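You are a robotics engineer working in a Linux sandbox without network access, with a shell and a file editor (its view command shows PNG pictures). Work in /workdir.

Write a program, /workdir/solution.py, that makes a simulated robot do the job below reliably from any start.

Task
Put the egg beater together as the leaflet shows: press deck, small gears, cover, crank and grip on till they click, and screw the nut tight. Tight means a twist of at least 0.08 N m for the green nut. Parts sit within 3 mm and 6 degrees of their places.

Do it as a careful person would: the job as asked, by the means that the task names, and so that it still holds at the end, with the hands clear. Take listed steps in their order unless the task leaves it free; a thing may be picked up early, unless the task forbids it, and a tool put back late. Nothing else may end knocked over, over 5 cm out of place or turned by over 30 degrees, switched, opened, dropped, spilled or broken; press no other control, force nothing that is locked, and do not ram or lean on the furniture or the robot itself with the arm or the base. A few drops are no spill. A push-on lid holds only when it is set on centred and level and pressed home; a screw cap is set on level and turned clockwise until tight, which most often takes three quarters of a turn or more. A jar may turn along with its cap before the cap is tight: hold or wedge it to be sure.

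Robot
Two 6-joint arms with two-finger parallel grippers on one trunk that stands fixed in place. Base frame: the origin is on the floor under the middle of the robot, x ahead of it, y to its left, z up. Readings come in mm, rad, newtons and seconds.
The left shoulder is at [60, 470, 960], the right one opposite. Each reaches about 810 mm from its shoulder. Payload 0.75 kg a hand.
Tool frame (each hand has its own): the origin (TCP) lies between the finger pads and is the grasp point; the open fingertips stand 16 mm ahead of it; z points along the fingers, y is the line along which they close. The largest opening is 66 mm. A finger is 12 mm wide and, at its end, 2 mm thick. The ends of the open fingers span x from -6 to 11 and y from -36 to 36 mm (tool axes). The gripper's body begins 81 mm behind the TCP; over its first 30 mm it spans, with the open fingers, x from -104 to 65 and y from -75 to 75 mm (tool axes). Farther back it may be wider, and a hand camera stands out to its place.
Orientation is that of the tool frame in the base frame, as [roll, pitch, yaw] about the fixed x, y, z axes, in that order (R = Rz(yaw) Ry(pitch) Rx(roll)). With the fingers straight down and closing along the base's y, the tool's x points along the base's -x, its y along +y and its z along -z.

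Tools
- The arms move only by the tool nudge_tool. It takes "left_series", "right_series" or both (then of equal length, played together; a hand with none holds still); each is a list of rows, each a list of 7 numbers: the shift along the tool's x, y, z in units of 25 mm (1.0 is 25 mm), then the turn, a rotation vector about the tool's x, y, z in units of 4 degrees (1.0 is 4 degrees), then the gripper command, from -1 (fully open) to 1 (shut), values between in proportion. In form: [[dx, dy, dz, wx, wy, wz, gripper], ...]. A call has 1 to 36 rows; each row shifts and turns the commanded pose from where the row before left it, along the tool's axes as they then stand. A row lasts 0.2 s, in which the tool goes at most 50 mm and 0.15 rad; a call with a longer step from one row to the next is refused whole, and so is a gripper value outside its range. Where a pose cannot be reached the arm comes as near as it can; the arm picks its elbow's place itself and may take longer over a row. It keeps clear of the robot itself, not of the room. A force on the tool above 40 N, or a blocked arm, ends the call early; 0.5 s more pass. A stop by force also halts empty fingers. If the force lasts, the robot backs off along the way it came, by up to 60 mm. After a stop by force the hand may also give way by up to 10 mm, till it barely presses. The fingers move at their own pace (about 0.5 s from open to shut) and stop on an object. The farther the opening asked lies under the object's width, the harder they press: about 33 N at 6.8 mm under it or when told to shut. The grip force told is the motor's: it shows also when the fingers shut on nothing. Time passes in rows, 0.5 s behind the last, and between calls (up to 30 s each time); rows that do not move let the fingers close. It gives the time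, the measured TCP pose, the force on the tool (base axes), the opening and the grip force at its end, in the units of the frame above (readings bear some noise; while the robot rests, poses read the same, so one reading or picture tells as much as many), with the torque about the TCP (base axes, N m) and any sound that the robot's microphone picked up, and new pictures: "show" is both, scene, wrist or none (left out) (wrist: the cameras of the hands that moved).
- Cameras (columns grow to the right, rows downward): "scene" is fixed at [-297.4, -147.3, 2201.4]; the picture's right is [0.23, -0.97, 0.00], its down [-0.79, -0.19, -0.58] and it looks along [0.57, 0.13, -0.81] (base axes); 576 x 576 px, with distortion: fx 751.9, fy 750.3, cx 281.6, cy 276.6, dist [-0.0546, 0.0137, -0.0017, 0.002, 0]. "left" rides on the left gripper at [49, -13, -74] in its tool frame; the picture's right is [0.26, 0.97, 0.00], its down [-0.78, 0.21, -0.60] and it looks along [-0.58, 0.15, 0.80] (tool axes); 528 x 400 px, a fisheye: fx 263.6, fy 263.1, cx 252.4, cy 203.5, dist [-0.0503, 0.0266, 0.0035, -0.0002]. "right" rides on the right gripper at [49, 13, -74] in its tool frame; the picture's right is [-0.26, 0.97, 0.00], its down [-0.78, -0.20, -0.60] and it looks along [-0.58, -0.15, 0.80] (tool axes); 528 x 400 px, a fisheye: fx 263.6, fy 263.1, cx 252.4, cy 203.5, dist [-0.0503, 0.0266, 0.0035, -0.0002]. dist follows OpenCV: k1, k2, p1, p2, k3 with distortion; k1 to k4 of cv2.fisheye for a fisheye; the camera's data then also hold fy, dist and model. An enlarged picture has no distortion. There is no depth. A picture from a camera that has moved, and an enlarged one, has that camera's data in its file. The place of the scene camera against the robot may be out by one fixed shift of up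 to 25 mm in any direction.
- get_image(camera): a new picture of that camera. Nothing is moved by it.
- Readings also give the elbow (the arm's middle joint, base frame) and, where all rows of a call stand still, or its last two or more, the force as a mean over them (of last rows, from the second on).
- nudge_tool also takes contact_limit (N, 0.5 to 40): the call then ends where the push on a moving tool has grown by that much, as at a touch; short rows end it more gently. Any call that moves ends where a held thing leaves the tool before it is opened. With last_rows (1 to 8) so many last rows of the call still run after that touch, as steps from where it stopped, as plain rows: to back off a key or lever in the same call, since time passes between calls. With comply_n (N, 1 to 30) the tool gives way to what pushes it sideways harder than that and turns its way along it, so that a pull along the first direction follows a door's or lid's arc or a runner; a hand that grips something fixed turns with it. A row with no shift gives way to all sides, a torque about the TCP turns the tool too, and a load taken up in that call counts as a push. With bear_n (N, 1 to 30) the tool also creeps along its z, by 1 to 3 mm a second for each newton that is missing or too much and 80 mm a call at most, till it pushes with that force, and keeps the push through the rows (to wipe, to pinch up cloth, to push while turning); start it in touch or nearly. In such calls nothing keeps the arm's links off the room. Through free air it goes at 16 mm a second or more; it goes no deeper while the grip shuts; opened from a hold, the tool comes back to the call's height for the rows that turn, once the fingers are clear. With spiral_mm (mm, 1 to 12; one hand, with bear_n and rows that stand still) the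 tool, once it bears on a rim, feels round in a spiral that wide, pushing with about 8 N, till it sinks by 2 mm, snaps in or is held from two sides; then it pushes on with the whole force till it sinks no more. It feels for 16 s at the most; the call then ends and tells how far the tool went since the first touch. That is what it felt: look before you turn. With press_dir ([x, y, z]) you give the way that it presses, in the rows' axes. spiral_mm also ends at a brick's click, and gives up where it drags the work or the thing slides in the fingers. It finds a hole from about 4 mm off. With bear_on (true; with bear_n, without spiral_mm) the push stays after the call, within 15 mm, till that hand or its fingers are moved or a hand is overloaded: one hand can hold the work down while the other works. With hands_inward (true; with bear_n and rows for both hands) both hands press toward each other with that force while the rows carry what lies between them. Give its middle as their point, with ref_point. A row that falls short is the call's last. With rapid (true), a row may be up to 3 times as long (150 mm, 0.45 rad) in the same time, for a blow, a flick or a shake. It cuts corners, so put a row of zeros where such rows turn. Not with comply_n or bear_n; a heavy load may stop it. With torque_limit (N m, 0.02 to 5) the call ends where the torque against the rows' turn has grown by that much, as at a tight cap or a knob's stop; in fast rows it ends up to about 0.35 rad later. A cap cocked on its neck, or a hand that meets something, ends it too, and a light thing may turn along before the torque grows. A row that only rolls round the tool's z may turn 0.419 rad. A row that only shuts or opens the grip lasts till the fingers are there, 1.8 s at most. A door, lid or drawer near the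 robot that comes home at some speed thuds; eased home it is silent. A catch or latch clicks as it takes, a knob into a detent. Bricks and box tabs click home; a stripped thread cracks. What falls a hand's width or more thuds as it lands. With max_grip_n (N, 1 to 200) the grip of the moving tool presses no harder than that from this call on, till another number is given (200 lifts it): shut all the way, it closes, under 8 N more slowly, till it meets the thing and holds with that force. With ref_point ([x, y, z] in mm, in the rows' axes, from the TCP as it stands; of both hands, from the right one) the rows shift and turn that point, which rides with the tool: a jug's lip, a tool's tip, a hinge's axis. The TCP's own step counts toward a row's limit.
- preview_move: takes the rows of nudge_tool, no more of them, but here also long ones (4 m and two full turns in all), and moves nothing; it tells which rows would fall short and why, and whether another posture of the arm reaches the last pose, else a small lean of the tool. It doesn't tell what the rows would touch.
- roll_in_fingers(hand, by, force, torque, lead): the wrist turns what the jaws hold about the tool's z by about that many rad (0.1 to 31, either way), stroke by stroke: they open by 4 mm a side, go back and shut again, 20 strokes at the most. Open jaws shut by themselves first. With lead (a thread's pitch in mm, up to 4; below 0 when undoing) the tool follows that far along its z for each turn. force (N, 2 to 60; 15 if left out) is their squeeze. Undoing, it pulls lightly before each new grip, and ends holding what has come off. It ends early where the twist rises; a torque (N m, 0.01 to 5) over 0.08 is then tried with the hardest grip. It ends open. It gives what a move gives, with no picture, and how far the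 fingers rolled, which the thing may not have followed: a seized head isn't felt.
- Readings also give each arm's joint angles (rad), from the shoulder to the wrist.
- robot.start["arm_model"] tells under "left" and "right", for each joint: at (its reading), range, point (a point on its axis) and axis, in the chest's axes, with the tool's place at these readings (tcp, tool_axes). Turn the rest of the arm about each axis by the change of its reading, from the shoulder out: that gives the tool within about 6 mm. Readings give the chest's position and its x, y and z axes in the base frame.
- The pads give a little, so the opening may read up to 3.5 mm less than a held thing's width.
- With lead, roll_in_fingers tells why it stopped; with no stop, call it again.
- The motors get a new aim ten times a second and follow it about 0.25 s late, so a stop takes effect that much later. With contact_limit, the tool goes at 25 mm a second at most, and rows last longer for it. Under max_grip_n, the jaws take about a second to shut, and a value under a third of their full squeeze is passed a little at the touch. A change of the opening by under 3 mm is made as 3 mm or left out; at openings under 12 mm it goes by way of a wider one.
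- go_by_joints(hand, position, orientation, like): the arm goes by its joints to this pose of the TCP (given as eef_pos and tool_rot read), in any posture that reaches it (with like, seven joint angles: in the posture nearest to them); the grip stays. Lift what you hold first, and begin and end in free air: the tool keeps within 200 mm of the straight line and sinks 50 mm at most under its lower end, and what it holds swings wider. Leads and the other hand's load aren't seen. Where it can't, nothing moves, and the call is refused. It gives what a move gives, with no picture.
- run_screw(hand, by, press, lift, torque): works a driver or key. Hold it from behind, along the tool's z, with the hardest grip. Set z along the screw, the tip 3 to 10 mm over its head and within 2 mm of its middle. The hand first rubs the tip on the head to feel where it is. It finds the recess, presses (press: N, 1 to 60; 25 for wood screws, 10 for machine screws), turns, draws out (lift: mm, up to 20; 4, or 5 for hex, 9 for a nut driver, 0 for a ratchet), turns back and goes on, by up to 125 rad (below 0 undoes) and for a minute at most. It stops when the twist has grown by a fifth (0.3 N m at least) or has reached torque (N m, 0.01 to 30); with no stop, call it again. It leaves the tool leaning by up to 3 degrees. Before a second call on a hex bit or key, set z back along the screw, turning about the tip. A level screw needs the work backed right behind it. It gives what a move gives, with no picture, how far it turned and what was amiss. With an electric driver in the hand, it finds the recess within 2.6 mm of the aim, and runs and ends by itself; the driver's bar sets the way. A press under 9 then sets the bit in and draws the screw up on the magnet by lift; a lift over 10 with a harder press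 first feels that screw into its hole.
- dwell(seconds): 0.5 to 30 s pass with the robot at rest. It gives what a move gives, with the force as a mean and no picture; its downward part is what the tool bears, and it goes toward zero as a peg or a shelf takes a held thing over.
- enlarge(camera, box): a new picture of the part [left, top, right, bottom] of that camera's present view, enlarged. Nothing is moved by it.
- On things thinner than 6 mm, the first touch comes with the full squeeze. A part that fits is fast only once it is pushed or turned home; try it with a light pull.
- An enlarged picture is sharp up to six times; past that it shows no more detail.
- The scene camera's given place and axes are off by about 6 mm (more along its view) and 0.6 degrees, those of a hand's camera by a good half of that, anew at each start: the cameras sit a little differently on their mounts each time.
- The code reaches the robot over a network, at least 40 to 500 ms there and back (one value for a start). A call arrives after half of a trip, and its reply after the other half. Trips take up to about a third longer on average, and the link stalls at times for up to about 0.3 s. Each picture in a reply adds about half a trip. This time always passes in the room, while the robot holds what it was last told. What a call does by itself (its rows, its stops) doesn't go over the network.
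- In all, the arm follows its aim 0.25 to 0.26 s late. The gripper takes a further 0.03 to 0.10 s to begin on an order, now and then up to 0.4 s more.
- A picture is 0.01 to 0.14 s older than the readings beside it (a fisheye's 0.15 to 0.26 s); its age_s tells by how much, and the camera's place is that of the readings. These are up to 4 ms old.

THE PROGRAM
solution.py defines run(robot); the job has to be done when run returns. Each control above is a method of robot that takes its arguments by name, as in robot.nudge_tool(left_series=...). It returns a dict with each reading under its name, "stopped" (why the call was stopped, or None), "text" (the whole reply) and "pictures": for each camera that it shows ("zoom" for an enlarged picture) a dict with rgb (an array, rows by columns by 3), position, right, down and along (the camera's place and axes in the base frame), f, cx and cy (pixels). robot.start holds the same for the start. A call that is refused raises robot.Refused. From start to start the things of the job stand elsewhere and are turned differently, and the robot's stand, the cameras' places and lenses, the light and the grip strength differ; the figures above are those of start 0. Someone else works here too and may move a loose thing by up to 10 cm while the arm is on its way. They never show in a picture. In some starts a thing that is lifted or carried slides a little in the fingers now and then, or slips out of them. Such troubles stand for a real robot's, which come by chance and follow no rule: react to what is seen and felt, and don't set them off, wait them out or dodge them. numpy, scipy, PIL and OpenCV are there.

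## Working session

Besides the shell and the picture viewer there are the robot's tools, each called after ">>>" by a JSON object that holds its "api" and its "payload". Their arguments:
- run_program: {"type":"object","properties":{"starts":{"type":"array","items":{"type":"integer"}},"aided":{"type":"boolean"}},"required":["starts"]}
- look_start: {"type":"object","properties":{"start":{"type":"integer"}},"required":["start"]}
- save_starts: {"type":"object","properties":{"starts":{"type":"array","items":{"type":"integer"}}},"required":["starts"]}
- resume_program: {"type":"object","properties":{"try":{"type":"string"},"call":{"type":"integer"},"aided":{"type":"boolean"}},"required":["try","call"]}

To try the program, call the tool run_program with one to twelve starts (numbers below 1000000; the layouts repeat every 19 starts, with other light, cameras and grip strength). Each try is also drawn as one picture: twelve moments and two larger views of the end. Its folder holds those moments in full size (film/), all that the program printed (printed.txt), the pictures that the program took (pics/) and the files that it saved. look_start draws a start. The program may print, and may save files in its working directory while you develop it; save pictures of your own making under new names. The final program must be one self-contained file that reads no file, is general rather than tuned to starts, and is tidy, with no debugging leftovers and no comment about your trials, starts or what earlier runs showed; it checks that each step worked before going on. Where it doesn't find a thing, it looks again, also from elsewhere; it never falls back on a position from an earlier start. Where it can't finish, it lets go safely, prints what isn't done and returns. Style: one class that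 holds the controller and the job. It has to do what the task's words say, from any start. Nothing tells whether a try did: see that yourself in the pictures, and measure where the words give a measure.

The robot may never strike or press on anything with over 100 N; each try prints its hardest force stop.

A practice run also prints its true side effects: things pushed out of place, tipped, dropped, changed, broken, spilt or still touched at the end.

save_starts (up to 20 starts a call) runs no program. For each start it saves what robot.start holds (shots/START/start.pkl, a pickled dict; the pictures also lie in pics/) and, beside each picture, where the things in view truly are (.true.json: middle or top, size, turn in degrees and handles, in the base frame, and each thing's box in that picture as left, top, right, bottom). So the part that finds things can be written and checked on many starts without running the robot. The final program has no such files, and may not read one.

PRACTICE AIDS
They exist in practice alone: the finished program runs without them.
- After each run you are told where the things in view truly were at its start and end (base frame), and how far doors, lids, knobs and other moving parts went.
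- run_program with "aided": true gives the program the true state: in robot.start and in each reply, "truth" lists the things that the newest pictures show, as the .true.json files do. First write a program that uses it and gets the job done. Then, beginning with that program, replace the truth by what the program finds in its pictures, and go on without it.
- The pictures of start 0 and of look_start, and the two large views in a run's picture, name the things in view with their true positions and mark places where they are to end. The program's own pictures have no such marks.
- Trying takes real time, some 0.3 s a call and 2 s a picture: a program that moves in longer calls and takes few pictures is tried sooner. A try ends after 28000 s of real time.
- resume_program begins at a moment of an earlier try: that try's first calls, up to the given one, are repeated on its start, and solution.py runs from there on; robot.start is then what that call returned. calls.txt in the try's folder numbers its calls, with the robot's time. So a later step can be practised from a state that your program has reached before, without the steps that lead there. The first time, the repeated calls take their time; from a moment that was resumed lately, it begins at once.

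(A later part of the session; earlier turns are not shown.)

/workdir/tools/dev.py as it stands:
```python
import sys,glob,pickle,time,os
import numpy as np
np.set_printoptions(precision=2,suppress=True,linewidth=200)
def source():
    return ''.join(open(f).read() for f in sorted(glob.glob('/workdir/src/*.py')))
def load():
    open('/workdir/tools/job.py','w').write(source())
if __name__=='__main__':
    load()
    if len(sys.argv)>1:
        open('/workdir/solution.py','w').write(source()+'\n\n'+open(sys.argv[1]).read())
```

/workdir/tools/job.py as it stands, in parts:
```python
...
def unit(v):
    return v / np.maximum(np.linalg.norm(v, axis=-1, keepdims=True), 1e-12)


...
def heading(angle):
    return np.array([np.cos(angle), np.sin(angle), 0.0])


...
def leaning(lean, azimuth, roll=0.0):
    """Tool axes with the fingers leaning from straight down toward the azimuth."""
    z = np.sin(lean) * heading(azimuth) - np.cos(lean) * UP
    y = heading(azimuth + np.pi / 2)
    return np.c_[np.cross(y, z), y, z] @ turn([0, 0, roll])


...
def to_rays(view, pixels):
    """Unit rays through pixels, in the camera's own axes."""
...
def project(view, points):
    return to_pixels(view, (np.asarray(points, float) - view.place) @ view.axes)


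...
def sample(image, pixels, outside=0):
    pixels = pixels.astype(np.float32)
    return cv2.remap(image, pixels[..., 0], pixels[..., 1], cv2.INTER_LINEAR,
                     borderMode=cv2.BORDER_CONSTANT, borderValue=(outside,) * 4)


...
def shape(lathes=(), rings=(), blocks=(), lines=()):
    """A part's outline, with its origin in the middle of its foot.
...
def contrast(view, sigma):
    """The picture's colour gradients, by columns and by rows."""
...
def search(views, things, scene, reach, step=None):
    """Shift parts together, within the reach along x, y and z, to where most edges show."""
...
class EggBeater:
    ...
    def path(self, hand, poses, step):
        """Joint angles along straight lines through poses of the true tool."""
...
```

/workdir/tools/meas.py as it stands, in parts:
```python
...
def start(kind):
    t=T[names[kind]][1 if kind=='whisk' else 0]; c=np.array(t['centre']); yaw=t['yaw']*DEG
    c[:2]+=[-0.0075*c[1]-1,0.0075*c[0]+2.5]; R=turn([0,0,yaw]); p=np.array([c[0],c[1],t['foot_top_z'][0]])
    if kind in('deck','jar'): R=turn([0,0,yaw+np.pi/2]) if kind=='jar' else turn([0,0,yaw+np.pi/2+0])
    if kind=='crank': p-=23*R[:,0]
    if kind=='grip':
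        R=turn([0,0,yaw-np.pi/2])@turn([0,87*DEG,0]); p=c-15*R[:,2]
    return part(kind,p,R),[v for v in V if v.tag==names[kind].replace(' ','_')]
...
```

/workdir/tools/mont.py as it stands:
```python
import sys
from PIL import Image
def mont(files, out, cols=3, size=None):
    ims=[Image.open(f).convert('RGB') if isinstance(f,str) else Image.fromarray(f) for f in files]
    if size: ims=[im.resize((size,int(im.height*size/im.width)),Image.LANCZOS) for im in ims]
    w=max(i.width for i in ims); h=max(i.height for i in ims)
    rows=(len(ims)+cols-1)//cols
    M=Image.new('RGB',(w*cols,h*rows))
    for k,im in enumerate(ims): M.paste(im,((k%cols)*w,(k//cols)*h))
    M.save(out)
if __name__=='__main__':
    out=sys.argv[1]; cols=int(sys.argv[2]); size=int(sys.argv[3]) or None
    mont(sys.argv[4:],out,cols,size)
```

View /workdir/start0/pics/000_scene.png

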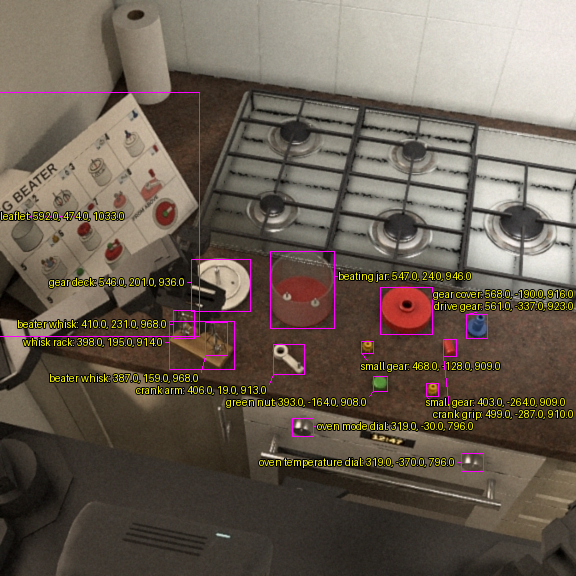

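View /workdir/v/a.png

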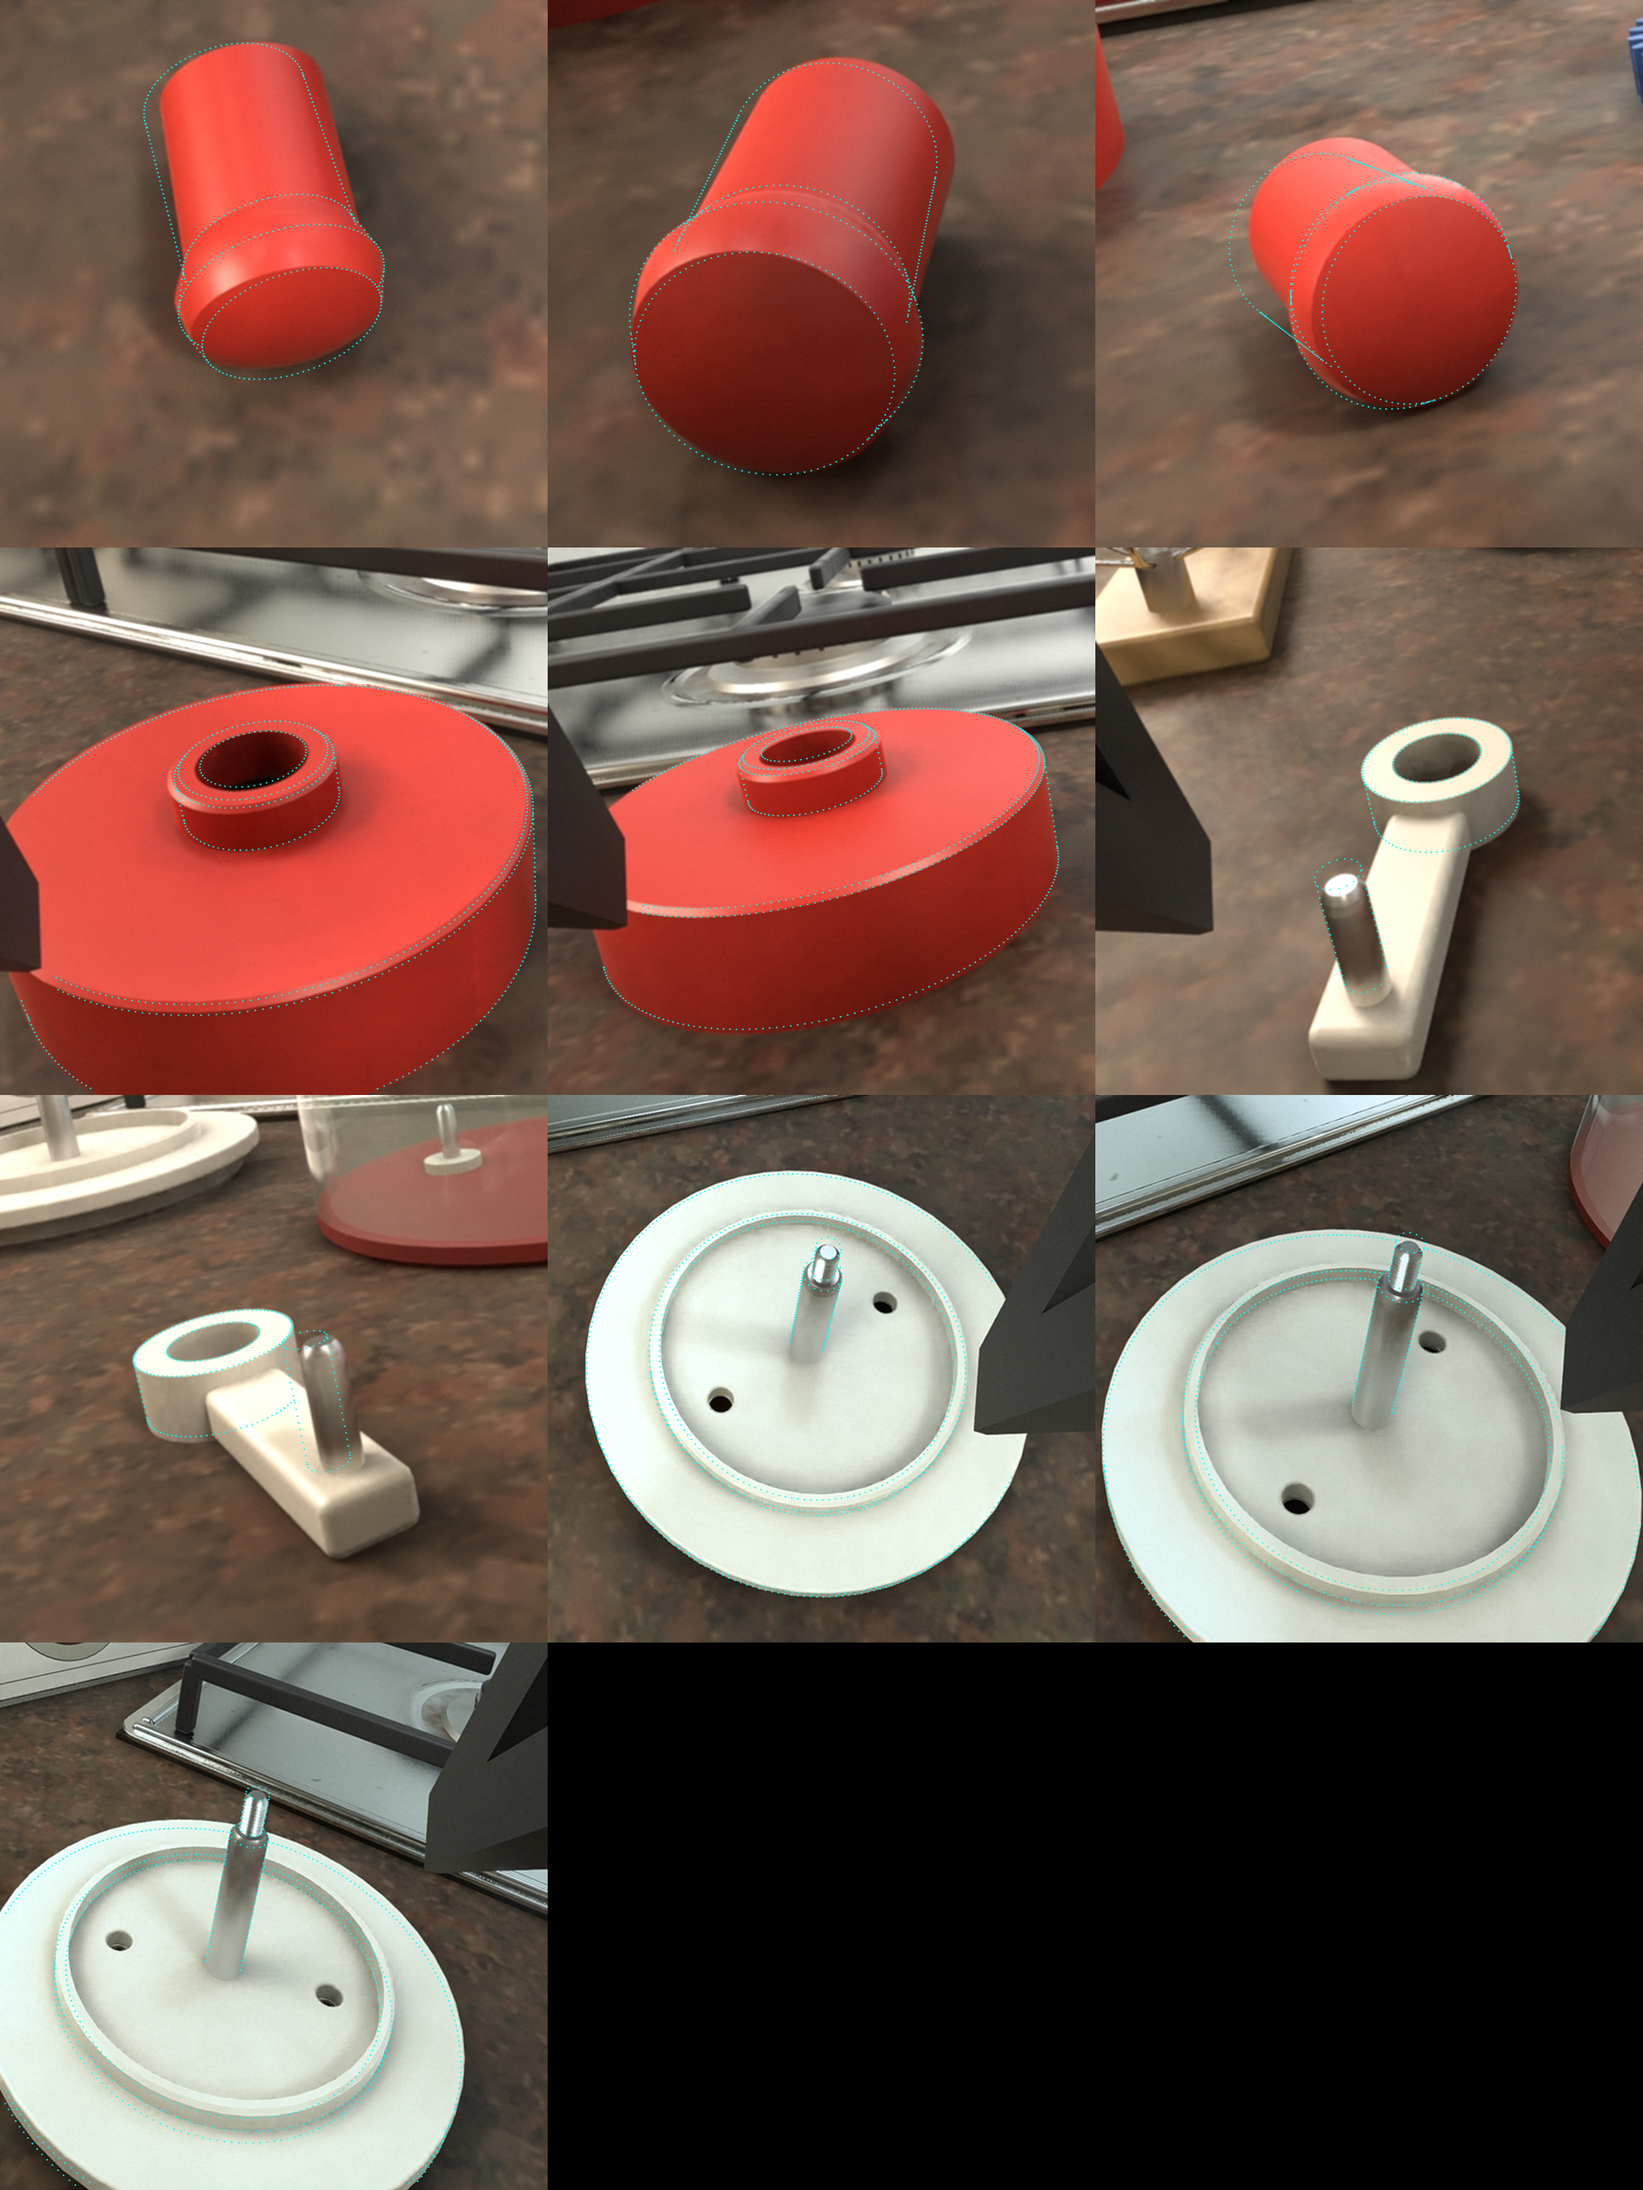

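```bash
cd /workdir && cat > tools/prof.py <<'EOF'
import sys; sys.path.insert(0,'/workdir/tools')
from meas import *
from scipy.ndimage import maximum_filter
def profile(t,vs,xy,rr,zz,step=0.1,n=120):
    R,Z=np.meshgrid(np.arange(*rr,step),np.arange(*zz,step))
    S=np.zeros((len(vs),)+R.shape)
    for k,v in enumerate(vs):
        for a in np.linspace(0,2*np.pi,n,endpoint=False):
            o=heading(a); tg=t.axes@heading(a+np.pi/2)
            P=t.place+(np.r_[xy,0]+R[...,None]*o+Z[...,None]*UP)@t.axes.T
            px=project(v,P); al=unit(project(v,P+0.01*tg)-px); nx,ny=al[...,1:2],-al[...,0:1]
            bx,by=(sample(im,px) for im in contrast(v,1))
            s=np.sqrt(np.maximum(((bx*nx+by*ny)**2).sum(2)-6*((by*nx-bx*ny)**2).sum(2),0)); S[k]+=s/(s+.35)/n
    return R,Z,S
def peaks(R,Z,S,n=14):
    M=S.mean(0); pk=np.argwhere((M==maximum_filter(M,7))); pk=pk[np.argsort(-M[tuple(pk.T)])][:n]
    for i,j in pk: print(f'    r {R[i,j]:.1f} z {Z[i,j]:.1f}  {M[i,j]:.2f}',S[:,i,j])
    im=cv2.applyColorMap((M[::-1]/M.max()*255).astype(np.uint8),cv2.COLORMAP_INFERNO)[...,::-1]
    return np.ascontiguousarray(im)
if __name__=='__main__':
    ims=[]
    for kind,xy,rr,zz in eval(sys.argv[1]):
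        t,vs=start(kind)
        search(vs,[t],[t],(7,7,0)); sp=[3,3,0.01,0,0,.1] if kind!='grip' else [3,3,1,.05,.05,.2]
        if kind=='whisk': sp=[3,3,.5,.02,.02,0]
        f=fit(vs,[([t],t.place.copy(),sp)],[t],widths=(2,1.5,1.5,1,1,.8,.5,.3,.2,.2))
        print(kind,xy,t.place,t.axes[:,2]); ims.append(peaks(*profile(t,vs,xy,rr,zz)))
    mont(ims,'v/a.png',3,600)
EOF
python3 tools/prof.py "[('deck',(0,0),(40,70),(-1,18)),('deck',(0,0),(1,10),(5,75)),('cover',(0,0),(8,20),(18,36)),('cover',(0,0),(45,55),(-2,26)),('crank',(0,0),(6,16),(-2,14)),('grip',(0,0),(6,13),(-3,33)),('drive',(0,0),(3,22),(-1,48)),('gear',(0,0),(2,11),(-1,20)),('nut',(0,0),(6,15),(-1,18))]"
```

```text
deck (0, 0) [548.04 207.37 900.01] [0. 0. 1.]
    r 43.6 z 16.9  0.72 [0.73 0.75 0.67]
    r 66.1 z 10.3  0.66 [0.77 0.65 0.57]
    r 46.5 z 15.4  0.49 [0.52 0.46 0.49]
    r 46.3 z 14.8  0.47 [0.53 0.41 0.49]
    r 48.0 z 12.0  0.37 [0.38 0.41 0.33]
    r 46.8 z 11.3  0.37 [0.5  0.31 0.3 ]
    r 42.4 z 10.1  0.36 [0.46 0.25 0.38]
    r 41.2 z 12.0  0.35 [0.37 0.36 0.33]
    r 44.6 z 7.2  0.34 [0.41 0.3  0.33]
    r 44.5 z 6.7  0.34 [0.41 0.31 0.31]
    r 42.2 z 12.1  0.34 [0.38 0.27 0.37]
    r 43.7 z 9.4  0.34 [0.36 0.34 0.31]
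    r 47.4 z 9.8  0.33 [0.45 0.27 0.27]
    r 43.2 z 11.3  0.33 [0.37 0.22 0.39]
deck (0, 0) [548.41 207.07 900.  ] [0. 0. 1.]
    r 1.8 z 67.1  0.53 [0.78 0.42 0.4 ]
    r 3.1 z 65.6  0.42 [0.4  0.53 0.34]
    r 5.3 z 53.7  0.33 [0.48 0.26 0.25]
    r 4.0 z 56.2  0.31 [0.41 0.23 0.3 ]
    r 5.0 z 54.9  0.29 [0.4  0.23 0.25]
    r 3.2 z 56.6  0.27 [0.21 0.2  0.41]
    r 2.8 z 67.4  0.26 [0.48 0.21 0.1 ]
    r 1.0 z 50.8  0.26 [0.15 0.58 0.05]
    r 4.1 z 57.0  0.26 [0.45 0.17 0.16]
    r 1.8 z 54.5  0.26 [0.24 0.35 0.19]
    r 1.0 z 53.8  0.24 [0.06 0.31 0.37]
    r 4.9 z 50.8  0.22 [0.27 0.16 0.24]
    r 4.9 z 48.7  0.21 [0.21 0.2  0.23]
    r 3.0 z 48.7  0.20 [0.3  0.18 0.12]
cover (0, 0) [ 571.62 -184.3   900.  ] [0. 0. 1.]
    r 10.6 z 32.2  0.85 [0.85 0.85]
    r 16.2 z 31.3  0.44 [0.43 0.44]
    r 14.8 z 30.3  0.41 [0.34 0.47]
    r 16.0 z 23.2  0.38 [0.32 0.45]
    r 13.5 z 30.6  0.38 [0.39 0.37]
    r 14.9 z 32.2  0.34 [0.35 0.33]
    r 13.8 z 34.1  0.29 [0.19 0.4 ]
    r 18.1 z 32.5  0.29 [0.21 0.37]
    r 16.5 z 33.3  0.26 [0.18 0.33]
    r 12.8 z 20.8  0.25 [0.21 0.3 ]
    r 17.6 z 33.6  0.24 [0.15 0.34]
    r 14.2 z 21.5  0.24 [0.19 0.29]
    r 10.8 z 29.1  0.22 [0.18 0.26]
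    r 11.9 z 21.3  0.22 [0.11 0.33]
cover (0, 0) [ 571.4  -184.27  900.  ] [0. 0. 1.]
    r 51.1 z 22.3  0.66 [0.67 0.65]
    r 49.9 z 23.2  0.57 [0.59 0.56]
    r 53.1 z 21.4  0.31 [0.31 0.31]
    r 45.3 z 25.2  0.29 [0.27 0.3 ]
    r 50.9 z -0.6  0.27 [0.21 0.34]
    r 52.6 z 25.7  0.20 [0.26 0.15]
    r 47.7 z 20.4  0.20 [0.12 0.27]
    r 49.5 z 25.9  0.15 [0.2 0.1]
    r 51.1 z 10.9  0.11 [0.09 0.12]
    r 51.2 z 9.9  0.10 [0.12 0.09]
    r 51.0 z 7.1  0.10 [0.08 0.12]
    r 51.4 z 19.8  0.10 [0.09 0.11]
    r 51.1 z 6.4  0.10 [0.08 0.12]
    r 51.2 z 2.9  0.10 [0.11 0.09]
crank (0, 0) [421.27  42.77 900.  ] [0. 0. 1.]
    r 8.2 z 11.0  0.86 [0.89 0.83]
    r 14.2 z 11.0  0.86 [0.87 0.85]
    r 11.1 z 12.6  0.43 [0.37 0.49]
    r 11.3 z 9.4  0.37 [0.32 0.41]
    r 14.3 z 7.3  0.24 [0.29 0.19]
    r 14.3 z -0.8  0.23 [0.23 0.23]
    r 9.0 z 13.5  0.22 [0.19 0.25]
    r 6.7 z 5.5  0.20 [0.24 0.16]
    r 9.1 z 8.7  0.18 [0.08 0.29]
    r 6.9 z 13.9  0.18 [0.04 0.32]
    r 6.2 z 13.9  0.18 [0.05 0.31]
    r 15.8 z 8.6  0.17 [0.17 0.17]
    r 9.7 z 4.4  0.17 [0.14 0.19]
    r 7.9 z 5.2  0.16 [0.06 0.25]
grip (0, 0) [ 518.3  -274.43  909.45] [-0.92 -0.39  0.09]
    r 9.2 z 29.8  0.50 [0.57 0.52 0.42]
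    r 9.7 z 29.2  0.38 [0.39 0.35 0.39]
    r 9.2 z 1.3  0.37 [0.4  0.37 0.35]
    r 10.6 z 25.7  0.24 [0.26 0.22 0.22]
    r 9.8 z 22.8  0.14 [0.14 0.17 0.12]
    r 9.2 z 5.3  0.14 [0.11 0.18 0.13]
    r 9.2 z 7.1  0.12 [0.11 0.13 0.12]
    r 9.2 z 9.6  0.12 [0.12 0.13 0.09]
    r 9.2 z 8.1  0.11 [0.11 0.13 0.11]
    r 9.2 z 13.3  0.11 [0.12 0.14 0.07]
    r 9.2 z 8.7  0.11 [0.1  0.13 0.1 ]
    r 10.0 z 4.1  0.11 [0.01 0.11 0.22]
    r 9.1 z 11.4  0.11 [0.12 0.14 0.08]
    r 12.6 z 27.4  0.11 [0.21 0.08 0.04]
drive (0, 0) [ 565.72 -329.83  900.  ] [0. 0. 1.]
    r 5.3 z 46.8  0.69 [0.84 0.69 0.54]
    r 8.0 z 46.1  0.55 [0.73 0.64 0.29]
    r 7.2 z 47.0  0.49 [0.54 0.65 0.28]
    r 10.0 z 33.9  0.38 [0.39 0.33 0.42]
    r 10.1 z 34.5  0.36 [0.41 0.5  0.18]
    r 4.0 z 44.3  0.36 [0.41 0.19 0.48]
    r 9.5 z 35.0  0.31 [0.33 0.41 0.18]
    r 6.3 z 45.1  0.29 [0.4  0.2  0.27]
    r 10.0 z 8.5  0.28 [0.28 0.28 0.28]
    r 3.3 z 46.0  0.26 [0.07 0.35 0.37]
    r 7.7 z 33.9  0.24 [0.22 0.18 0.31]
    r 8.7 z 33.2  0.22 [0.18 0.21 0.26]
    r 7.1 z 32.5  0.21 [0.18 0.21 0.25]
    r 3.0 z 42.7  0.21 [0.26 0.15 0.22]
gear (0, 0) [ 406.44 -259.28  900.  ] [0. 0. 1.]
    r 3.1 z 18.1  0.60 [0.44 0.79 0.59]
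    r 7.1 z 18.1  0.55 [0.29 0.8  0.55]
    r 3.2 z 19.4  0.36 [0.77 0.02 0.28]
    r 6.9 z 8.0  0.22 [0.23 0.27 0.18]
    r 2.0 z 16.3  0.20 [0.28 0.03 0.3 ]
    r 4.6 z 17.1  0.20 [0.12 0.19 0.29]
    r 2.2 z 14.7  0.19 [0.06 0.3  0.2 ]
    r 5.8 z 18.9  0.18 [0.01 0.25 0.29]
    r 10.9 z -0.0  0.18 [0.14 0.16 0.24]
    r 10.3 z -0.7  0.17 [0.14 0.17 0.18]
    r 4.3 z 19.1  0.16 [0.01 0.2  0.29]
    r 5.1 z 19.6  0.16 [0.   0.41 0.05]
    r 5.2 z 15.2  0.15 [0.34 0.01 0.11]
    r 3.1 z -0.0  0.14 [0.16 0.23 0.03]
nut (0, 0) [ 395.68 -159.42  900.  ] [0. 0. 1.]
    r 10.0 z 15.9  0.34 [0.08 0.45 0.5 ]
    r 13.3 z 13.1  0.28 [0.32 0.21 0.32]
    r 12.7 z 0.6  0.22 [0.19 0.23 0.24]
    r 12.6 z 14.8  0.20 [0.32 0.08 0.19]
    r 12.2 z -0.2  0.20 [0.14 0.22 0.23]
    r 11.3 z 16.9  0.15 [0.19 0.16 0.11]
    r 13.1 z 2.2  0.14 [0.21 0.05 0.15]
    r 14.4 z 1.7  0.13 [0.04 0.1  0.24]
    r 13.6 z 11.2  0.12 [0.2  0.1  0.07]
    r 10.4 z 17.9  0.12 [0.3  0.02 0.05]
    r 14.9 z 14.1  0.12 [0.06 0.05 0.25]
    r 12.4 z 17.0  0.10 [0.13 0.03 0.14]
    r 12.5 z 17.9  0.10 [0.12 0.12 0.05]
    r 8.6 z 4.1  0.09 [0.1  0.02 0.15]
```

```bash
cd /workdir && python3 - <<'EOF'
import json
for t in json.load(open('shots/0/pics/000_scene.true.json'))['things']: print(t)
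print({k:v for k,v in json.load(open('shots/0/pics/000_scene.true.json')).items() if k!='things'})
EOF
python3 tools/mont.py v/a.png 3 600 runs/005_start0/k03{2,3,4,5,6}*.png runs/005_start0/k022*.png
```

```text
{'name': 'beating jar', 'centre': [547.0, 24.0, 946.0], 'size': [128.0, 128.0, 92.0], 'yaw': 88.0, 'tilt': 0, 'foot_top_z': [900.0, 992.0], 'box': [270, 251, 334, 328]}
{'name': 'beater whisk', 'centre': [410.0, 231.0, 968.0], 'size': [49.0, 45.0, 108.0], 'yaw': -108.0, 'tilt': 0, 'foot_top_z': [914.0, 1022.0], 'box': [173, 310, 194, 338]}
{'name': 'beater whisk', 'centre': [387.0, 159.0, 968.0], 'size': [49.0, 45.0, 108.0], 'yaw': -108.0, 'tilt': 0, 'foot_top_z': [914.0, 1022.0], 'box': [205, 322, 227, 355]}
{'name': 'drive gear', 'centre': [561.0, -337.0, 923.0], 'size': [39.0, 39.0, 46.0], 'yaw': -117.0, 'tilt': 0, 'foot_top_z': [900.0, 946.0], 'box': [466, 314, 487, 338]}
{'name': 'gear deck', 'centre': [546.0, 201.0, 936.0], 'size': [132.0, 132.0, 72.0], 'yaw': -73.0, 'tilt': 0, 'foot_top_z': [900.0, 971.0], 'box': [191, 259, 250, 311]}
{'name': 'small gear', 'centre': [403.0, -264.0, 909.0], 'size': [19.0, 19.0, 18.0], 'yaw': 11.0, 'tilt': 0, 'foot_top_z': [900.0, 918.0], 'box': [426, 383, 438, 396]}
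{'name': 'small gear', 'centre': [468.0, -128.0, 909.0], 'size': [19.0, 19.0, 18.0], 'yaw': -37.0, 'tilt': 0, 'foot_top_z': [900.0, 918.0], 'box': [361, 341, 373, 353]}
{'name': 'gear cover', 'centre': [568.0, -190.0, 916.0], 'size': [102.0, 102.0, 33.0], 'yaw': -111.0, 'tilt': 0, 'foot_top_z': [900.0, 933.0], 'box': [380, 287, 432, 334]}
{'name': 'crank arm', 'centre': [406.0, 19.0, 913.0], 'size': [74.0, 28.0, 27.0], 'yaw': -123.0, 'tilt': 0, 'foot_top_z': [900.0, 927.0], 'box': [273, 344, 304, 374]}
{'name': 'crank grip', 'centre': [499.0, -287.0, 910.0], 'size': [21.0, 21.0, 30.0], 'yaw': -55.0, 'tilt': 87, 'foot_top_z': [896.0, 923.0], 'box': [443, 339, 456, 356]}
{'name': 'green nut', 'centre': [393.0, -164.0, 908.0], 'size': [26.0, 26.0, 16.0], 'yaw': -50.0, 'tilt': 0, 'foot_top_z': [900.0, 916.0], 'box': [373, 376, 387, 391]}
{'name': 'whisk rack', 'centre': [398.0, 195.0, 914.0], 'size': [120.0, 52.0, 28.0], 'yaw': -108.0, 'tilt': 0, 'foot_top_z': [900.0, 928.0], 'box': [169, 321, 234, 369]}
{'name': 'oven mode dial', 'centre': [319.0, -30.0, 796.0], 'handles': [[316.0, -30.0, 796.0]], 'moves': 'turns', 'axis': [1.0, 0.0, 0.0], 'pivot': [330.0, -30.0, 796.0], 'now': 0.0, 'shut_open': [0.0, 270.0], 'box': [292, 418, 313, 436]}
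{'name': 'leaflet', 'centre': [592.0, 474.0, 1033.0], 'size': [420.0, 193.0, 265.0], 'yaw': -22.0, 'tilt': 0, 'foot_top_z': [900.0, 1165.0], 'box': [-23, 92, 199, 336]}
{'name': 'oven temperature dial', 'centre': [319.0, -370.0, 796.0], 'handles': [[316.0, -370.0, 796.0]], 'moves': 'turns', 'axis': [1.0, 0.0, 0.0], 'pivot': [330.0, -370.0, 796.0], 'now': 0.0, 'shut_open': [0.0, 260.0], 'box': [461, 453, 483, 471]}
{'time_s': 0.0}
```

View /workdir/v/a.png

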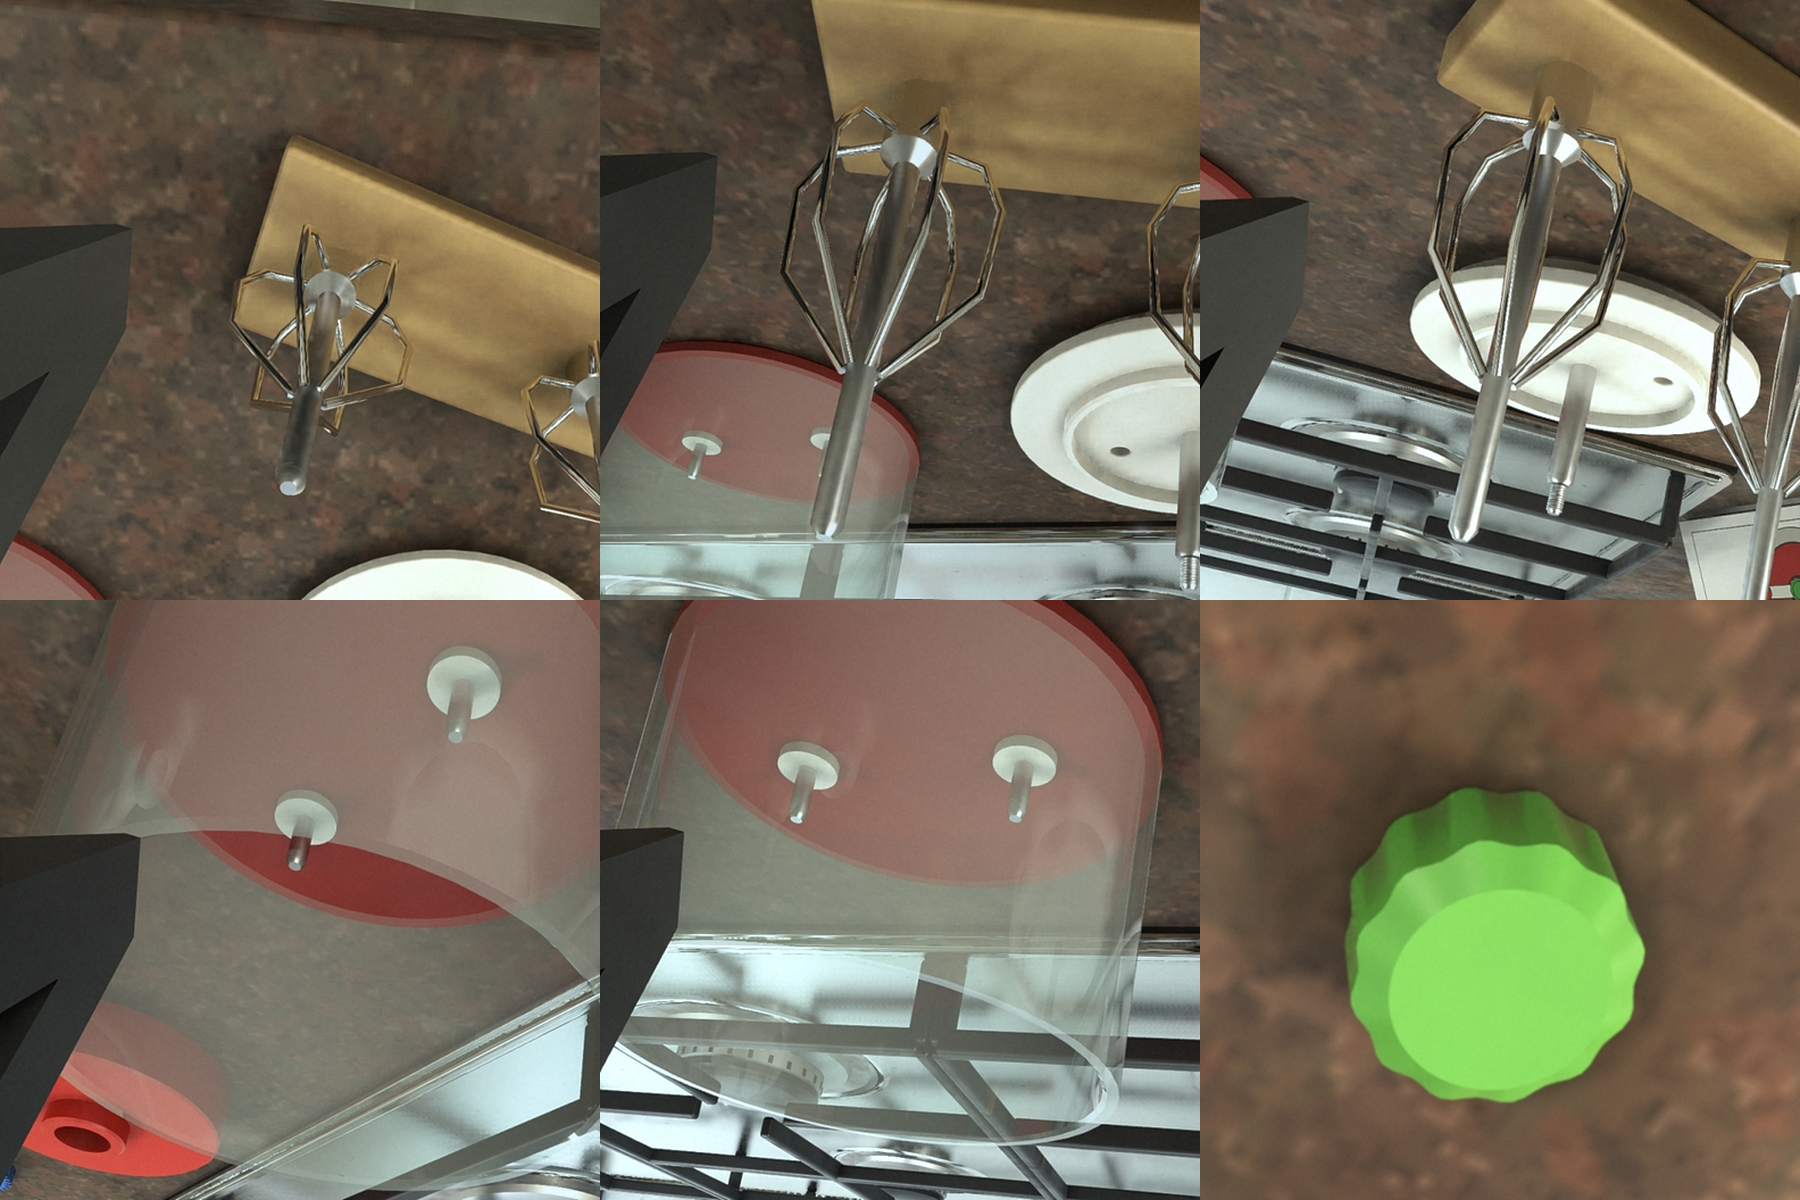

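```bash
cd /workdir && cat > tools/fing.py <<'EOF'
import sys; sys.path.insert(0,'/workdir/tools')
from devjob import *
K=pickle.load(open('runs/006_start0/kept.pkl','rb')); V=K['views']
ims=[]
for v in V[:4]:
    im=v.rgb; im=np.clip(255*(im/255.)**0.6,0,255).astype(np.uint8)
    ims.append(np.ascontiguousarray(im[::-1,::-1]))
    print(v.tag,v.hand,v.place,v.opening)
mont(ims,'v/a.png',2,800)
EOF
python3 tools/fing.py
```

```text
gripper left [ 306.89  206.82 1105.75] 66.0
gripper left [ 307.13  206.69 1106.07] 66.0
shut right [ 380.53 -239.81 1071.1 ] 0.0
gripper left [ 307.24  206.64 1106.02] 66.0
```

View /workdir/v/a.png

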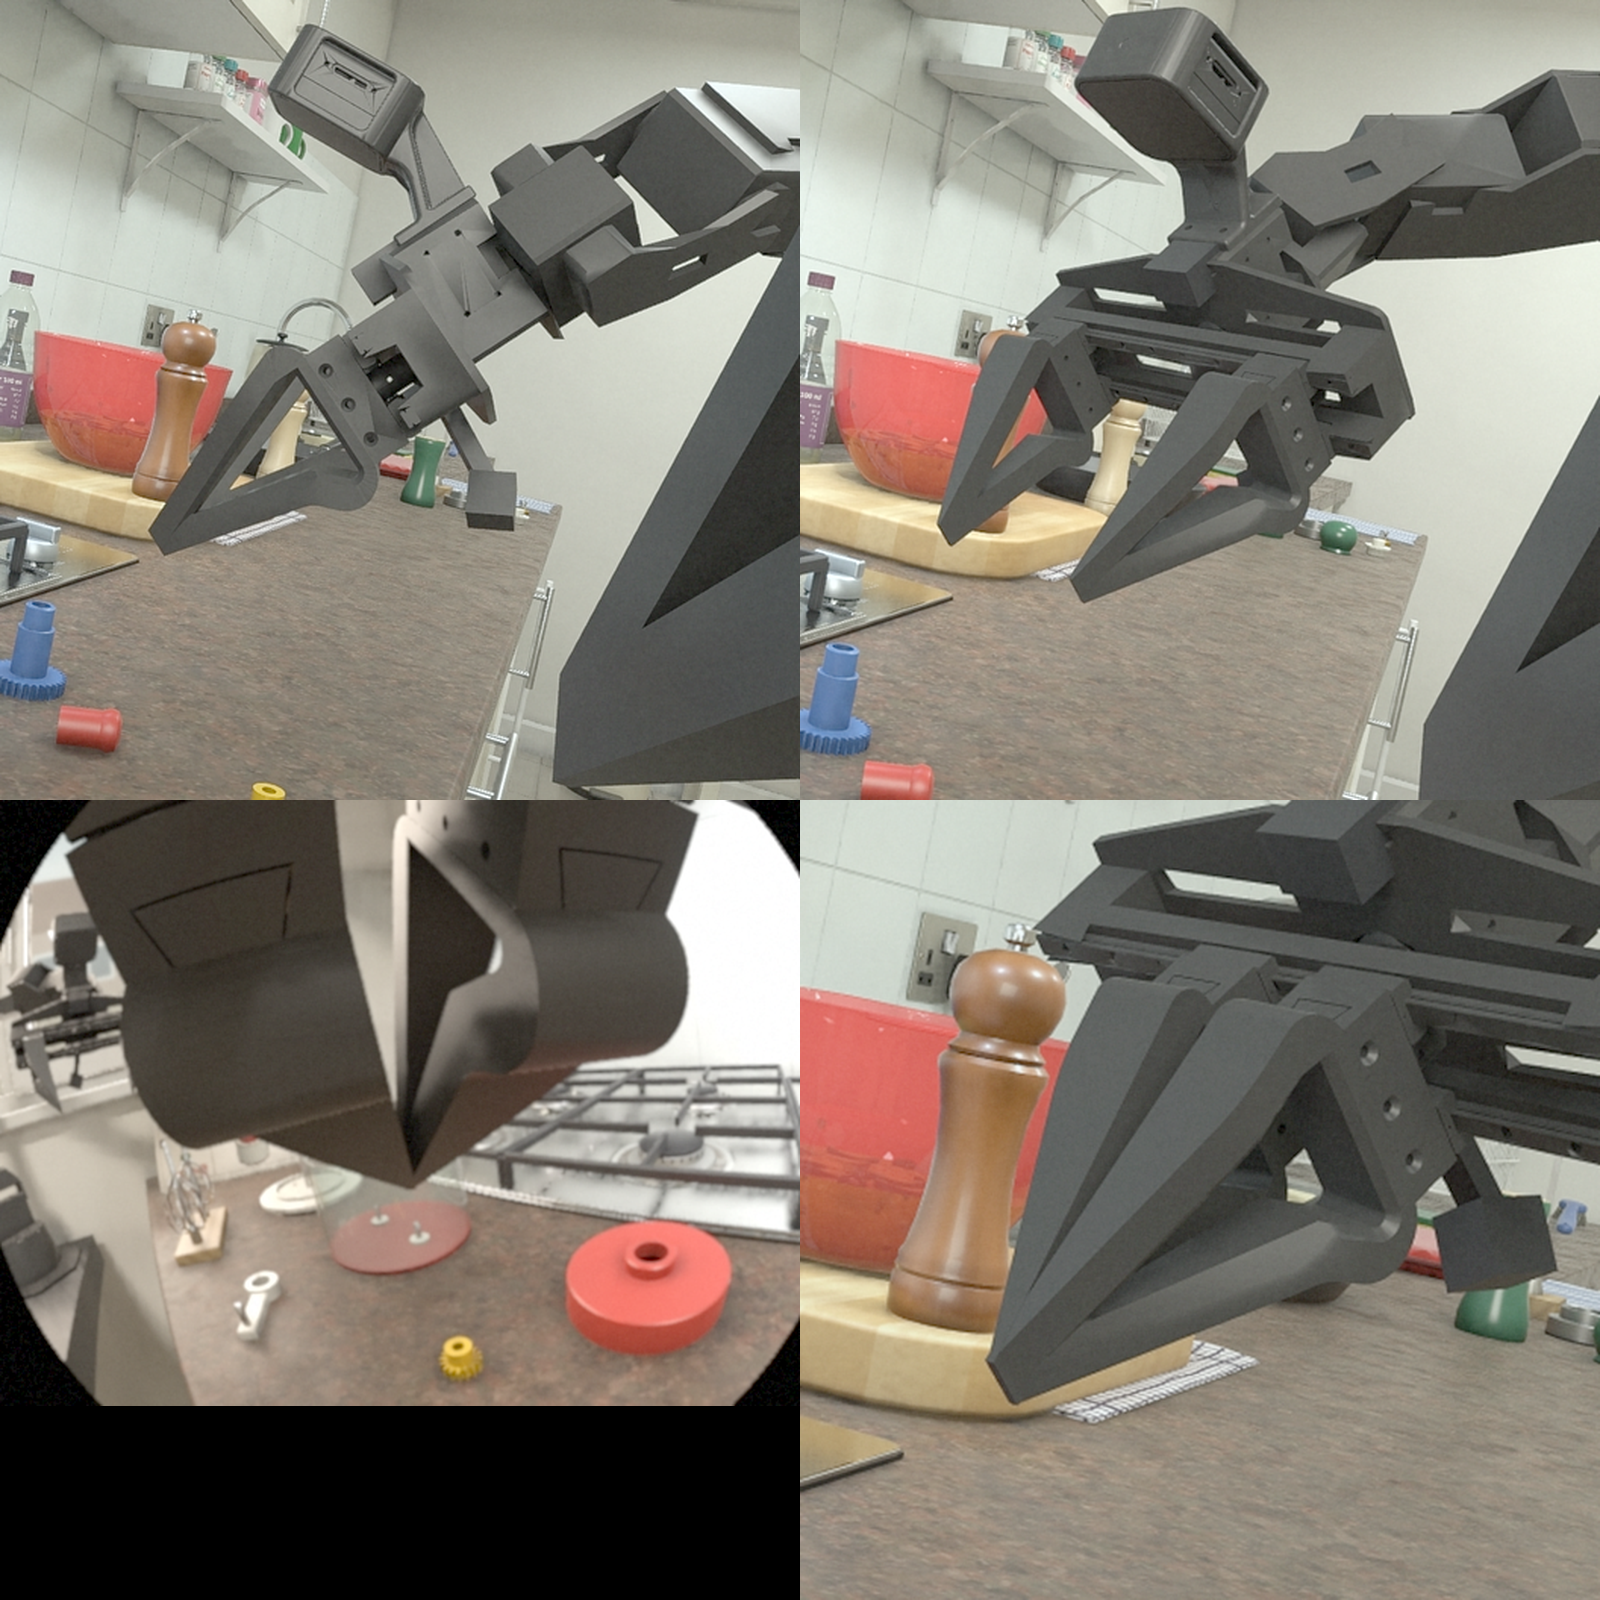

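```bash
cd /workdir && cat > tools/fing.py <<'EOF'
import sys; sys.path.insert(0,'/workdir/tools')
from devjob import *
K=pickle.load(open('runs/006_start0/kept.pkl','rb')); V=K['views']
p,R=V[2].tool
def ray(k,uv,org):
    v=V[k]; h,w=v.rgb.shape[:2]; s=800/w; px=np.array([w,h])-(np.array(uv)-org)/s-0.5
    return (v.place-p)@R,(to_rays(v,px)@v.axes.T)@R
def tri(*rays):
    A=sum(np.eye(3)-np.outer(d,d) for o,d in rays); b=sum((np.eye(3)-np.outer(d,d))@o for o,d in rays); x=np.linalg.solve(A,b)
    return x,[round(np.linalg.norm(np.cross(x-o,d)),2) for o,d in rays]
def ony(r,y): return r[0]+r[1]*(y-r[0][1])/r[1][1]
print('tip low',tri(ray(3,(1017,1403),(800,800)),ray(2,(414,1187),(0,800))))
for n,uv in dict(tiplow=(1017,1403),tiplow2=(1008,1401),tiptop=(994,1352),tiptop2=(987,1360)).items(): print(n,ony(ray(3,uv,(800,800)),0),ony(ray(3,uv,(800,800)),2))
# open vs shut: the near finger moves by 33 along y
def two(a,b,side=1):
    o,d=ray(1,a,(800,0)); return tri((o-[0,33*side,0],d),ray(3,b,(800,800)))
print('tip',two((1086,602),(1017,1403)),two((1070,580),(987,1360)))
print('screw',two((1287,404),(1369,1053)),two((1309,466),(1413,1161)))
print('topcorner',two((1277,381),(1337,1022)))
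print('lowbulge',two((1290,530),(1385,1275)))
print('frame inner tip',two((1120,556),(1085,1312)))
print('top inner',two((1213,376),(1225,1003)))
print('low kink',two((1250,534),(1310,1278)))
# side view, nominal pose
p0,R0=np.array([430,-170,1050.]),leaning(45*DEG,10*DEG)
def ray0(uv):
    v=V[0]; px=np.array([528,528])-np.array(uv)/(800/528)-0.5
    return (v.place-p0)@R0,(to_rays(v,px)@v.axes.T)@R0
print(ray0((163,554)))
for n,uv,y in [('tiplow',(163,554),35),('tiptop',(149,528),35),('kink',(305,506),50),('bulge',(345,510),50),('bulge2',(378,478),55),('top',(285,347),50),('topk',(245,390),50),
   ('cam1',(467,530),23),('cam2',(515,530),23),('cam3',(517,473),23),('cam4',(470,470),23),('plate',(495,420),30),('plate2',(488,385),60),('d405a',(268,90),0),('d405b',(310,25),20),('d405c',(425,100),20),('d405d',(375,172),20),('wrist',(600,325),25),('b',(555,338),20)]: print(n,ony(ray0(uv),y))
EOF
python3 tools/fing.py
```

```text
tip low (array([ 7.96, -0.15, 14.42]), [np.float64(0.21), np.float64(0.21)])
tiplow [ 8.09  0.   14.53] [ 6.51  2.   15.43]
tiplow2 [ 6.43  0.   15.79] [ 4.86  2.   16.69]
tiptop [-3.02  0.   13.61] [-4.53  2.   14.52]
tiptop2 [-2.84  0.   15.44] [-4.34  2.   16.34]
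tip (array([-5.3 , 17.03, 22.34]), [np.float64(0.12), np.float64(0.12)]) (array([-17.21,  19.34,  24.46]), [np.float64(0.38), np.float64(0.38)])
screw (array([-27.42,  44.6 , -47.83]), [np.float64(0.23), np.float64(0.23)]) (array([ -5.54,  45.14, -47.12]), [np.float64(0.41), np.float64(0.41)])
topcorner (array([-47.44,  58.65, -34.19]), [np.float64(0.66), np.float64(0.66)])
lowbulge (array([ 14.48,  37.29, -38.58]), [np.float64(0.45), np.float64(0.45)])
frame inner tip (array([-7.16, 15.47,  4.05]), [np.float64(1.13), np.float64(1.13)])
top inner (array([-57.23,  50.34, -22.69]), [np.float64(0.08), np.float64(0.08)])
low kink (array([  1.79,  38.76, -23.46]), [np.float64(0.65), np.float64(0.65)])
(array([  0.04, 392.47, -78.88]), array([ 0.02, -0.96,  0.26]))
tiplow [ 7.38 35.   18.17]
tiptop [-2.3  35.   17.41]
kink [ 18.33  50.   -32.14]
bulge [ 25.91  50.   -41.83]
bulge2 [ 22.73  55.   -55.98]
top [-26.    50.   -53.92]
topk [-21.78  50.   -36.25]
cam1 [ 54.43  23.   -68.62]
cam2 [ 62.45  23.   -81.4 ]
cam3 [ 47.33  23.   -91.95]
cam4 [ 38.57  23.   -80.06]
plate [ 28.71  30.   -95.17]
plate2 [ 16.73  60.   -97.7 ]
d405a [-108.31    0.    -94.79]
d405b [-112.34   20.   -116.97]
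d405c [ -69.92   20.   -133.79]
d405d [ -59.75   20.   -107.92]
wrist [  21.52   25.   -138.57]
b [  17.6    20.   -125.65]
```

```bash
cd /workdir && cat > tools/lay.py <<'EOF'
import json,pickle,numpy as np,cv2,sys
sys.path.insert(0,'/workdir/tools')
from mont import mont
def truth(s):
    T={}
    for c in ['scene','left','right']:
        for t in json.load(open(f'/workdir/shots/{s}/pics/000_{c}.true.json'))['things']: T[(t['name'],tuple(t['centre']))]=t
    return list(T.values())
if __name__=='__main__':
  ims=[]
  col={'beating jar':(255,150,150),'beater whisk':(150,150,150),'drive gear':(60,90,255),'gear deck':(255,255,255),'small gear':(255,220,0),'gear cover':(255,0,0),'crank arm':(255,255,255),'crank grip':(255,0,0),'green nut':(0,255,0),'whisk rack':(200,150,60),'leaflet':(0,200,200)}
  for s in range(19):
    im=np.zeros((330,600,3),np.uint8)+40
    P=lambda x,y:(int((700-y)/2),int((760-x)/2)-30)
    st=pickle.load(open(f'shots/{s}/start.pkl','rb'))
    for t in truth(s):
        if t['name'] not in col: continue
        c=t['centre'];a=np.radians(t['yaw']);sz=t['size']
        if t['name'] in('whisk rack','leaflet','crank arm'):
            u=np.array([np.cos(a),np.sin(a)]);v=np.array([-u[1],u[0]])
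            cv2.polylines(im,[np.array([P(*(c[:2]+i*u*sz[0]/2+j*v*sz[1]/2)) for i,j in((1,1),(1,-1),(-1,-1),(-1,1))])],True,col[t['name']])
        else: cv2.circle(im,P(*c[:2]),int(sz[0]/4),col[t['name']],1)
        if t['name'] in('beating jar','gear deck','crank grip','crank arm'): cv2.line(im,P(*c[:2]),P(c[0]+35*np.cos(a),c[1]+35*np.sin(a)),col[t['name']])
    for y in(470,-470): cv2.circle(im,P(60,y),6,(255,255,255),-1)
    for h in('left','right'): cv2.drawMarker(im,P(*st[h+'_eef_pos'][:2]),(255,0,255),markerSize=8)
    cv2.putText(im,f"{s} z{st['left_eef_pos'][2]:.0f},{st['right_eef_pos'][2]:.0f}",(400,20),0,.6,(255,255,255)); cv2.rectangle(im,(0,0),(599,329),(0,0,0)); ims.append(im)
  mont(ims,'v/a.png',4)
EOF
python3 tools/lay.py
```

```text
(no output)
```

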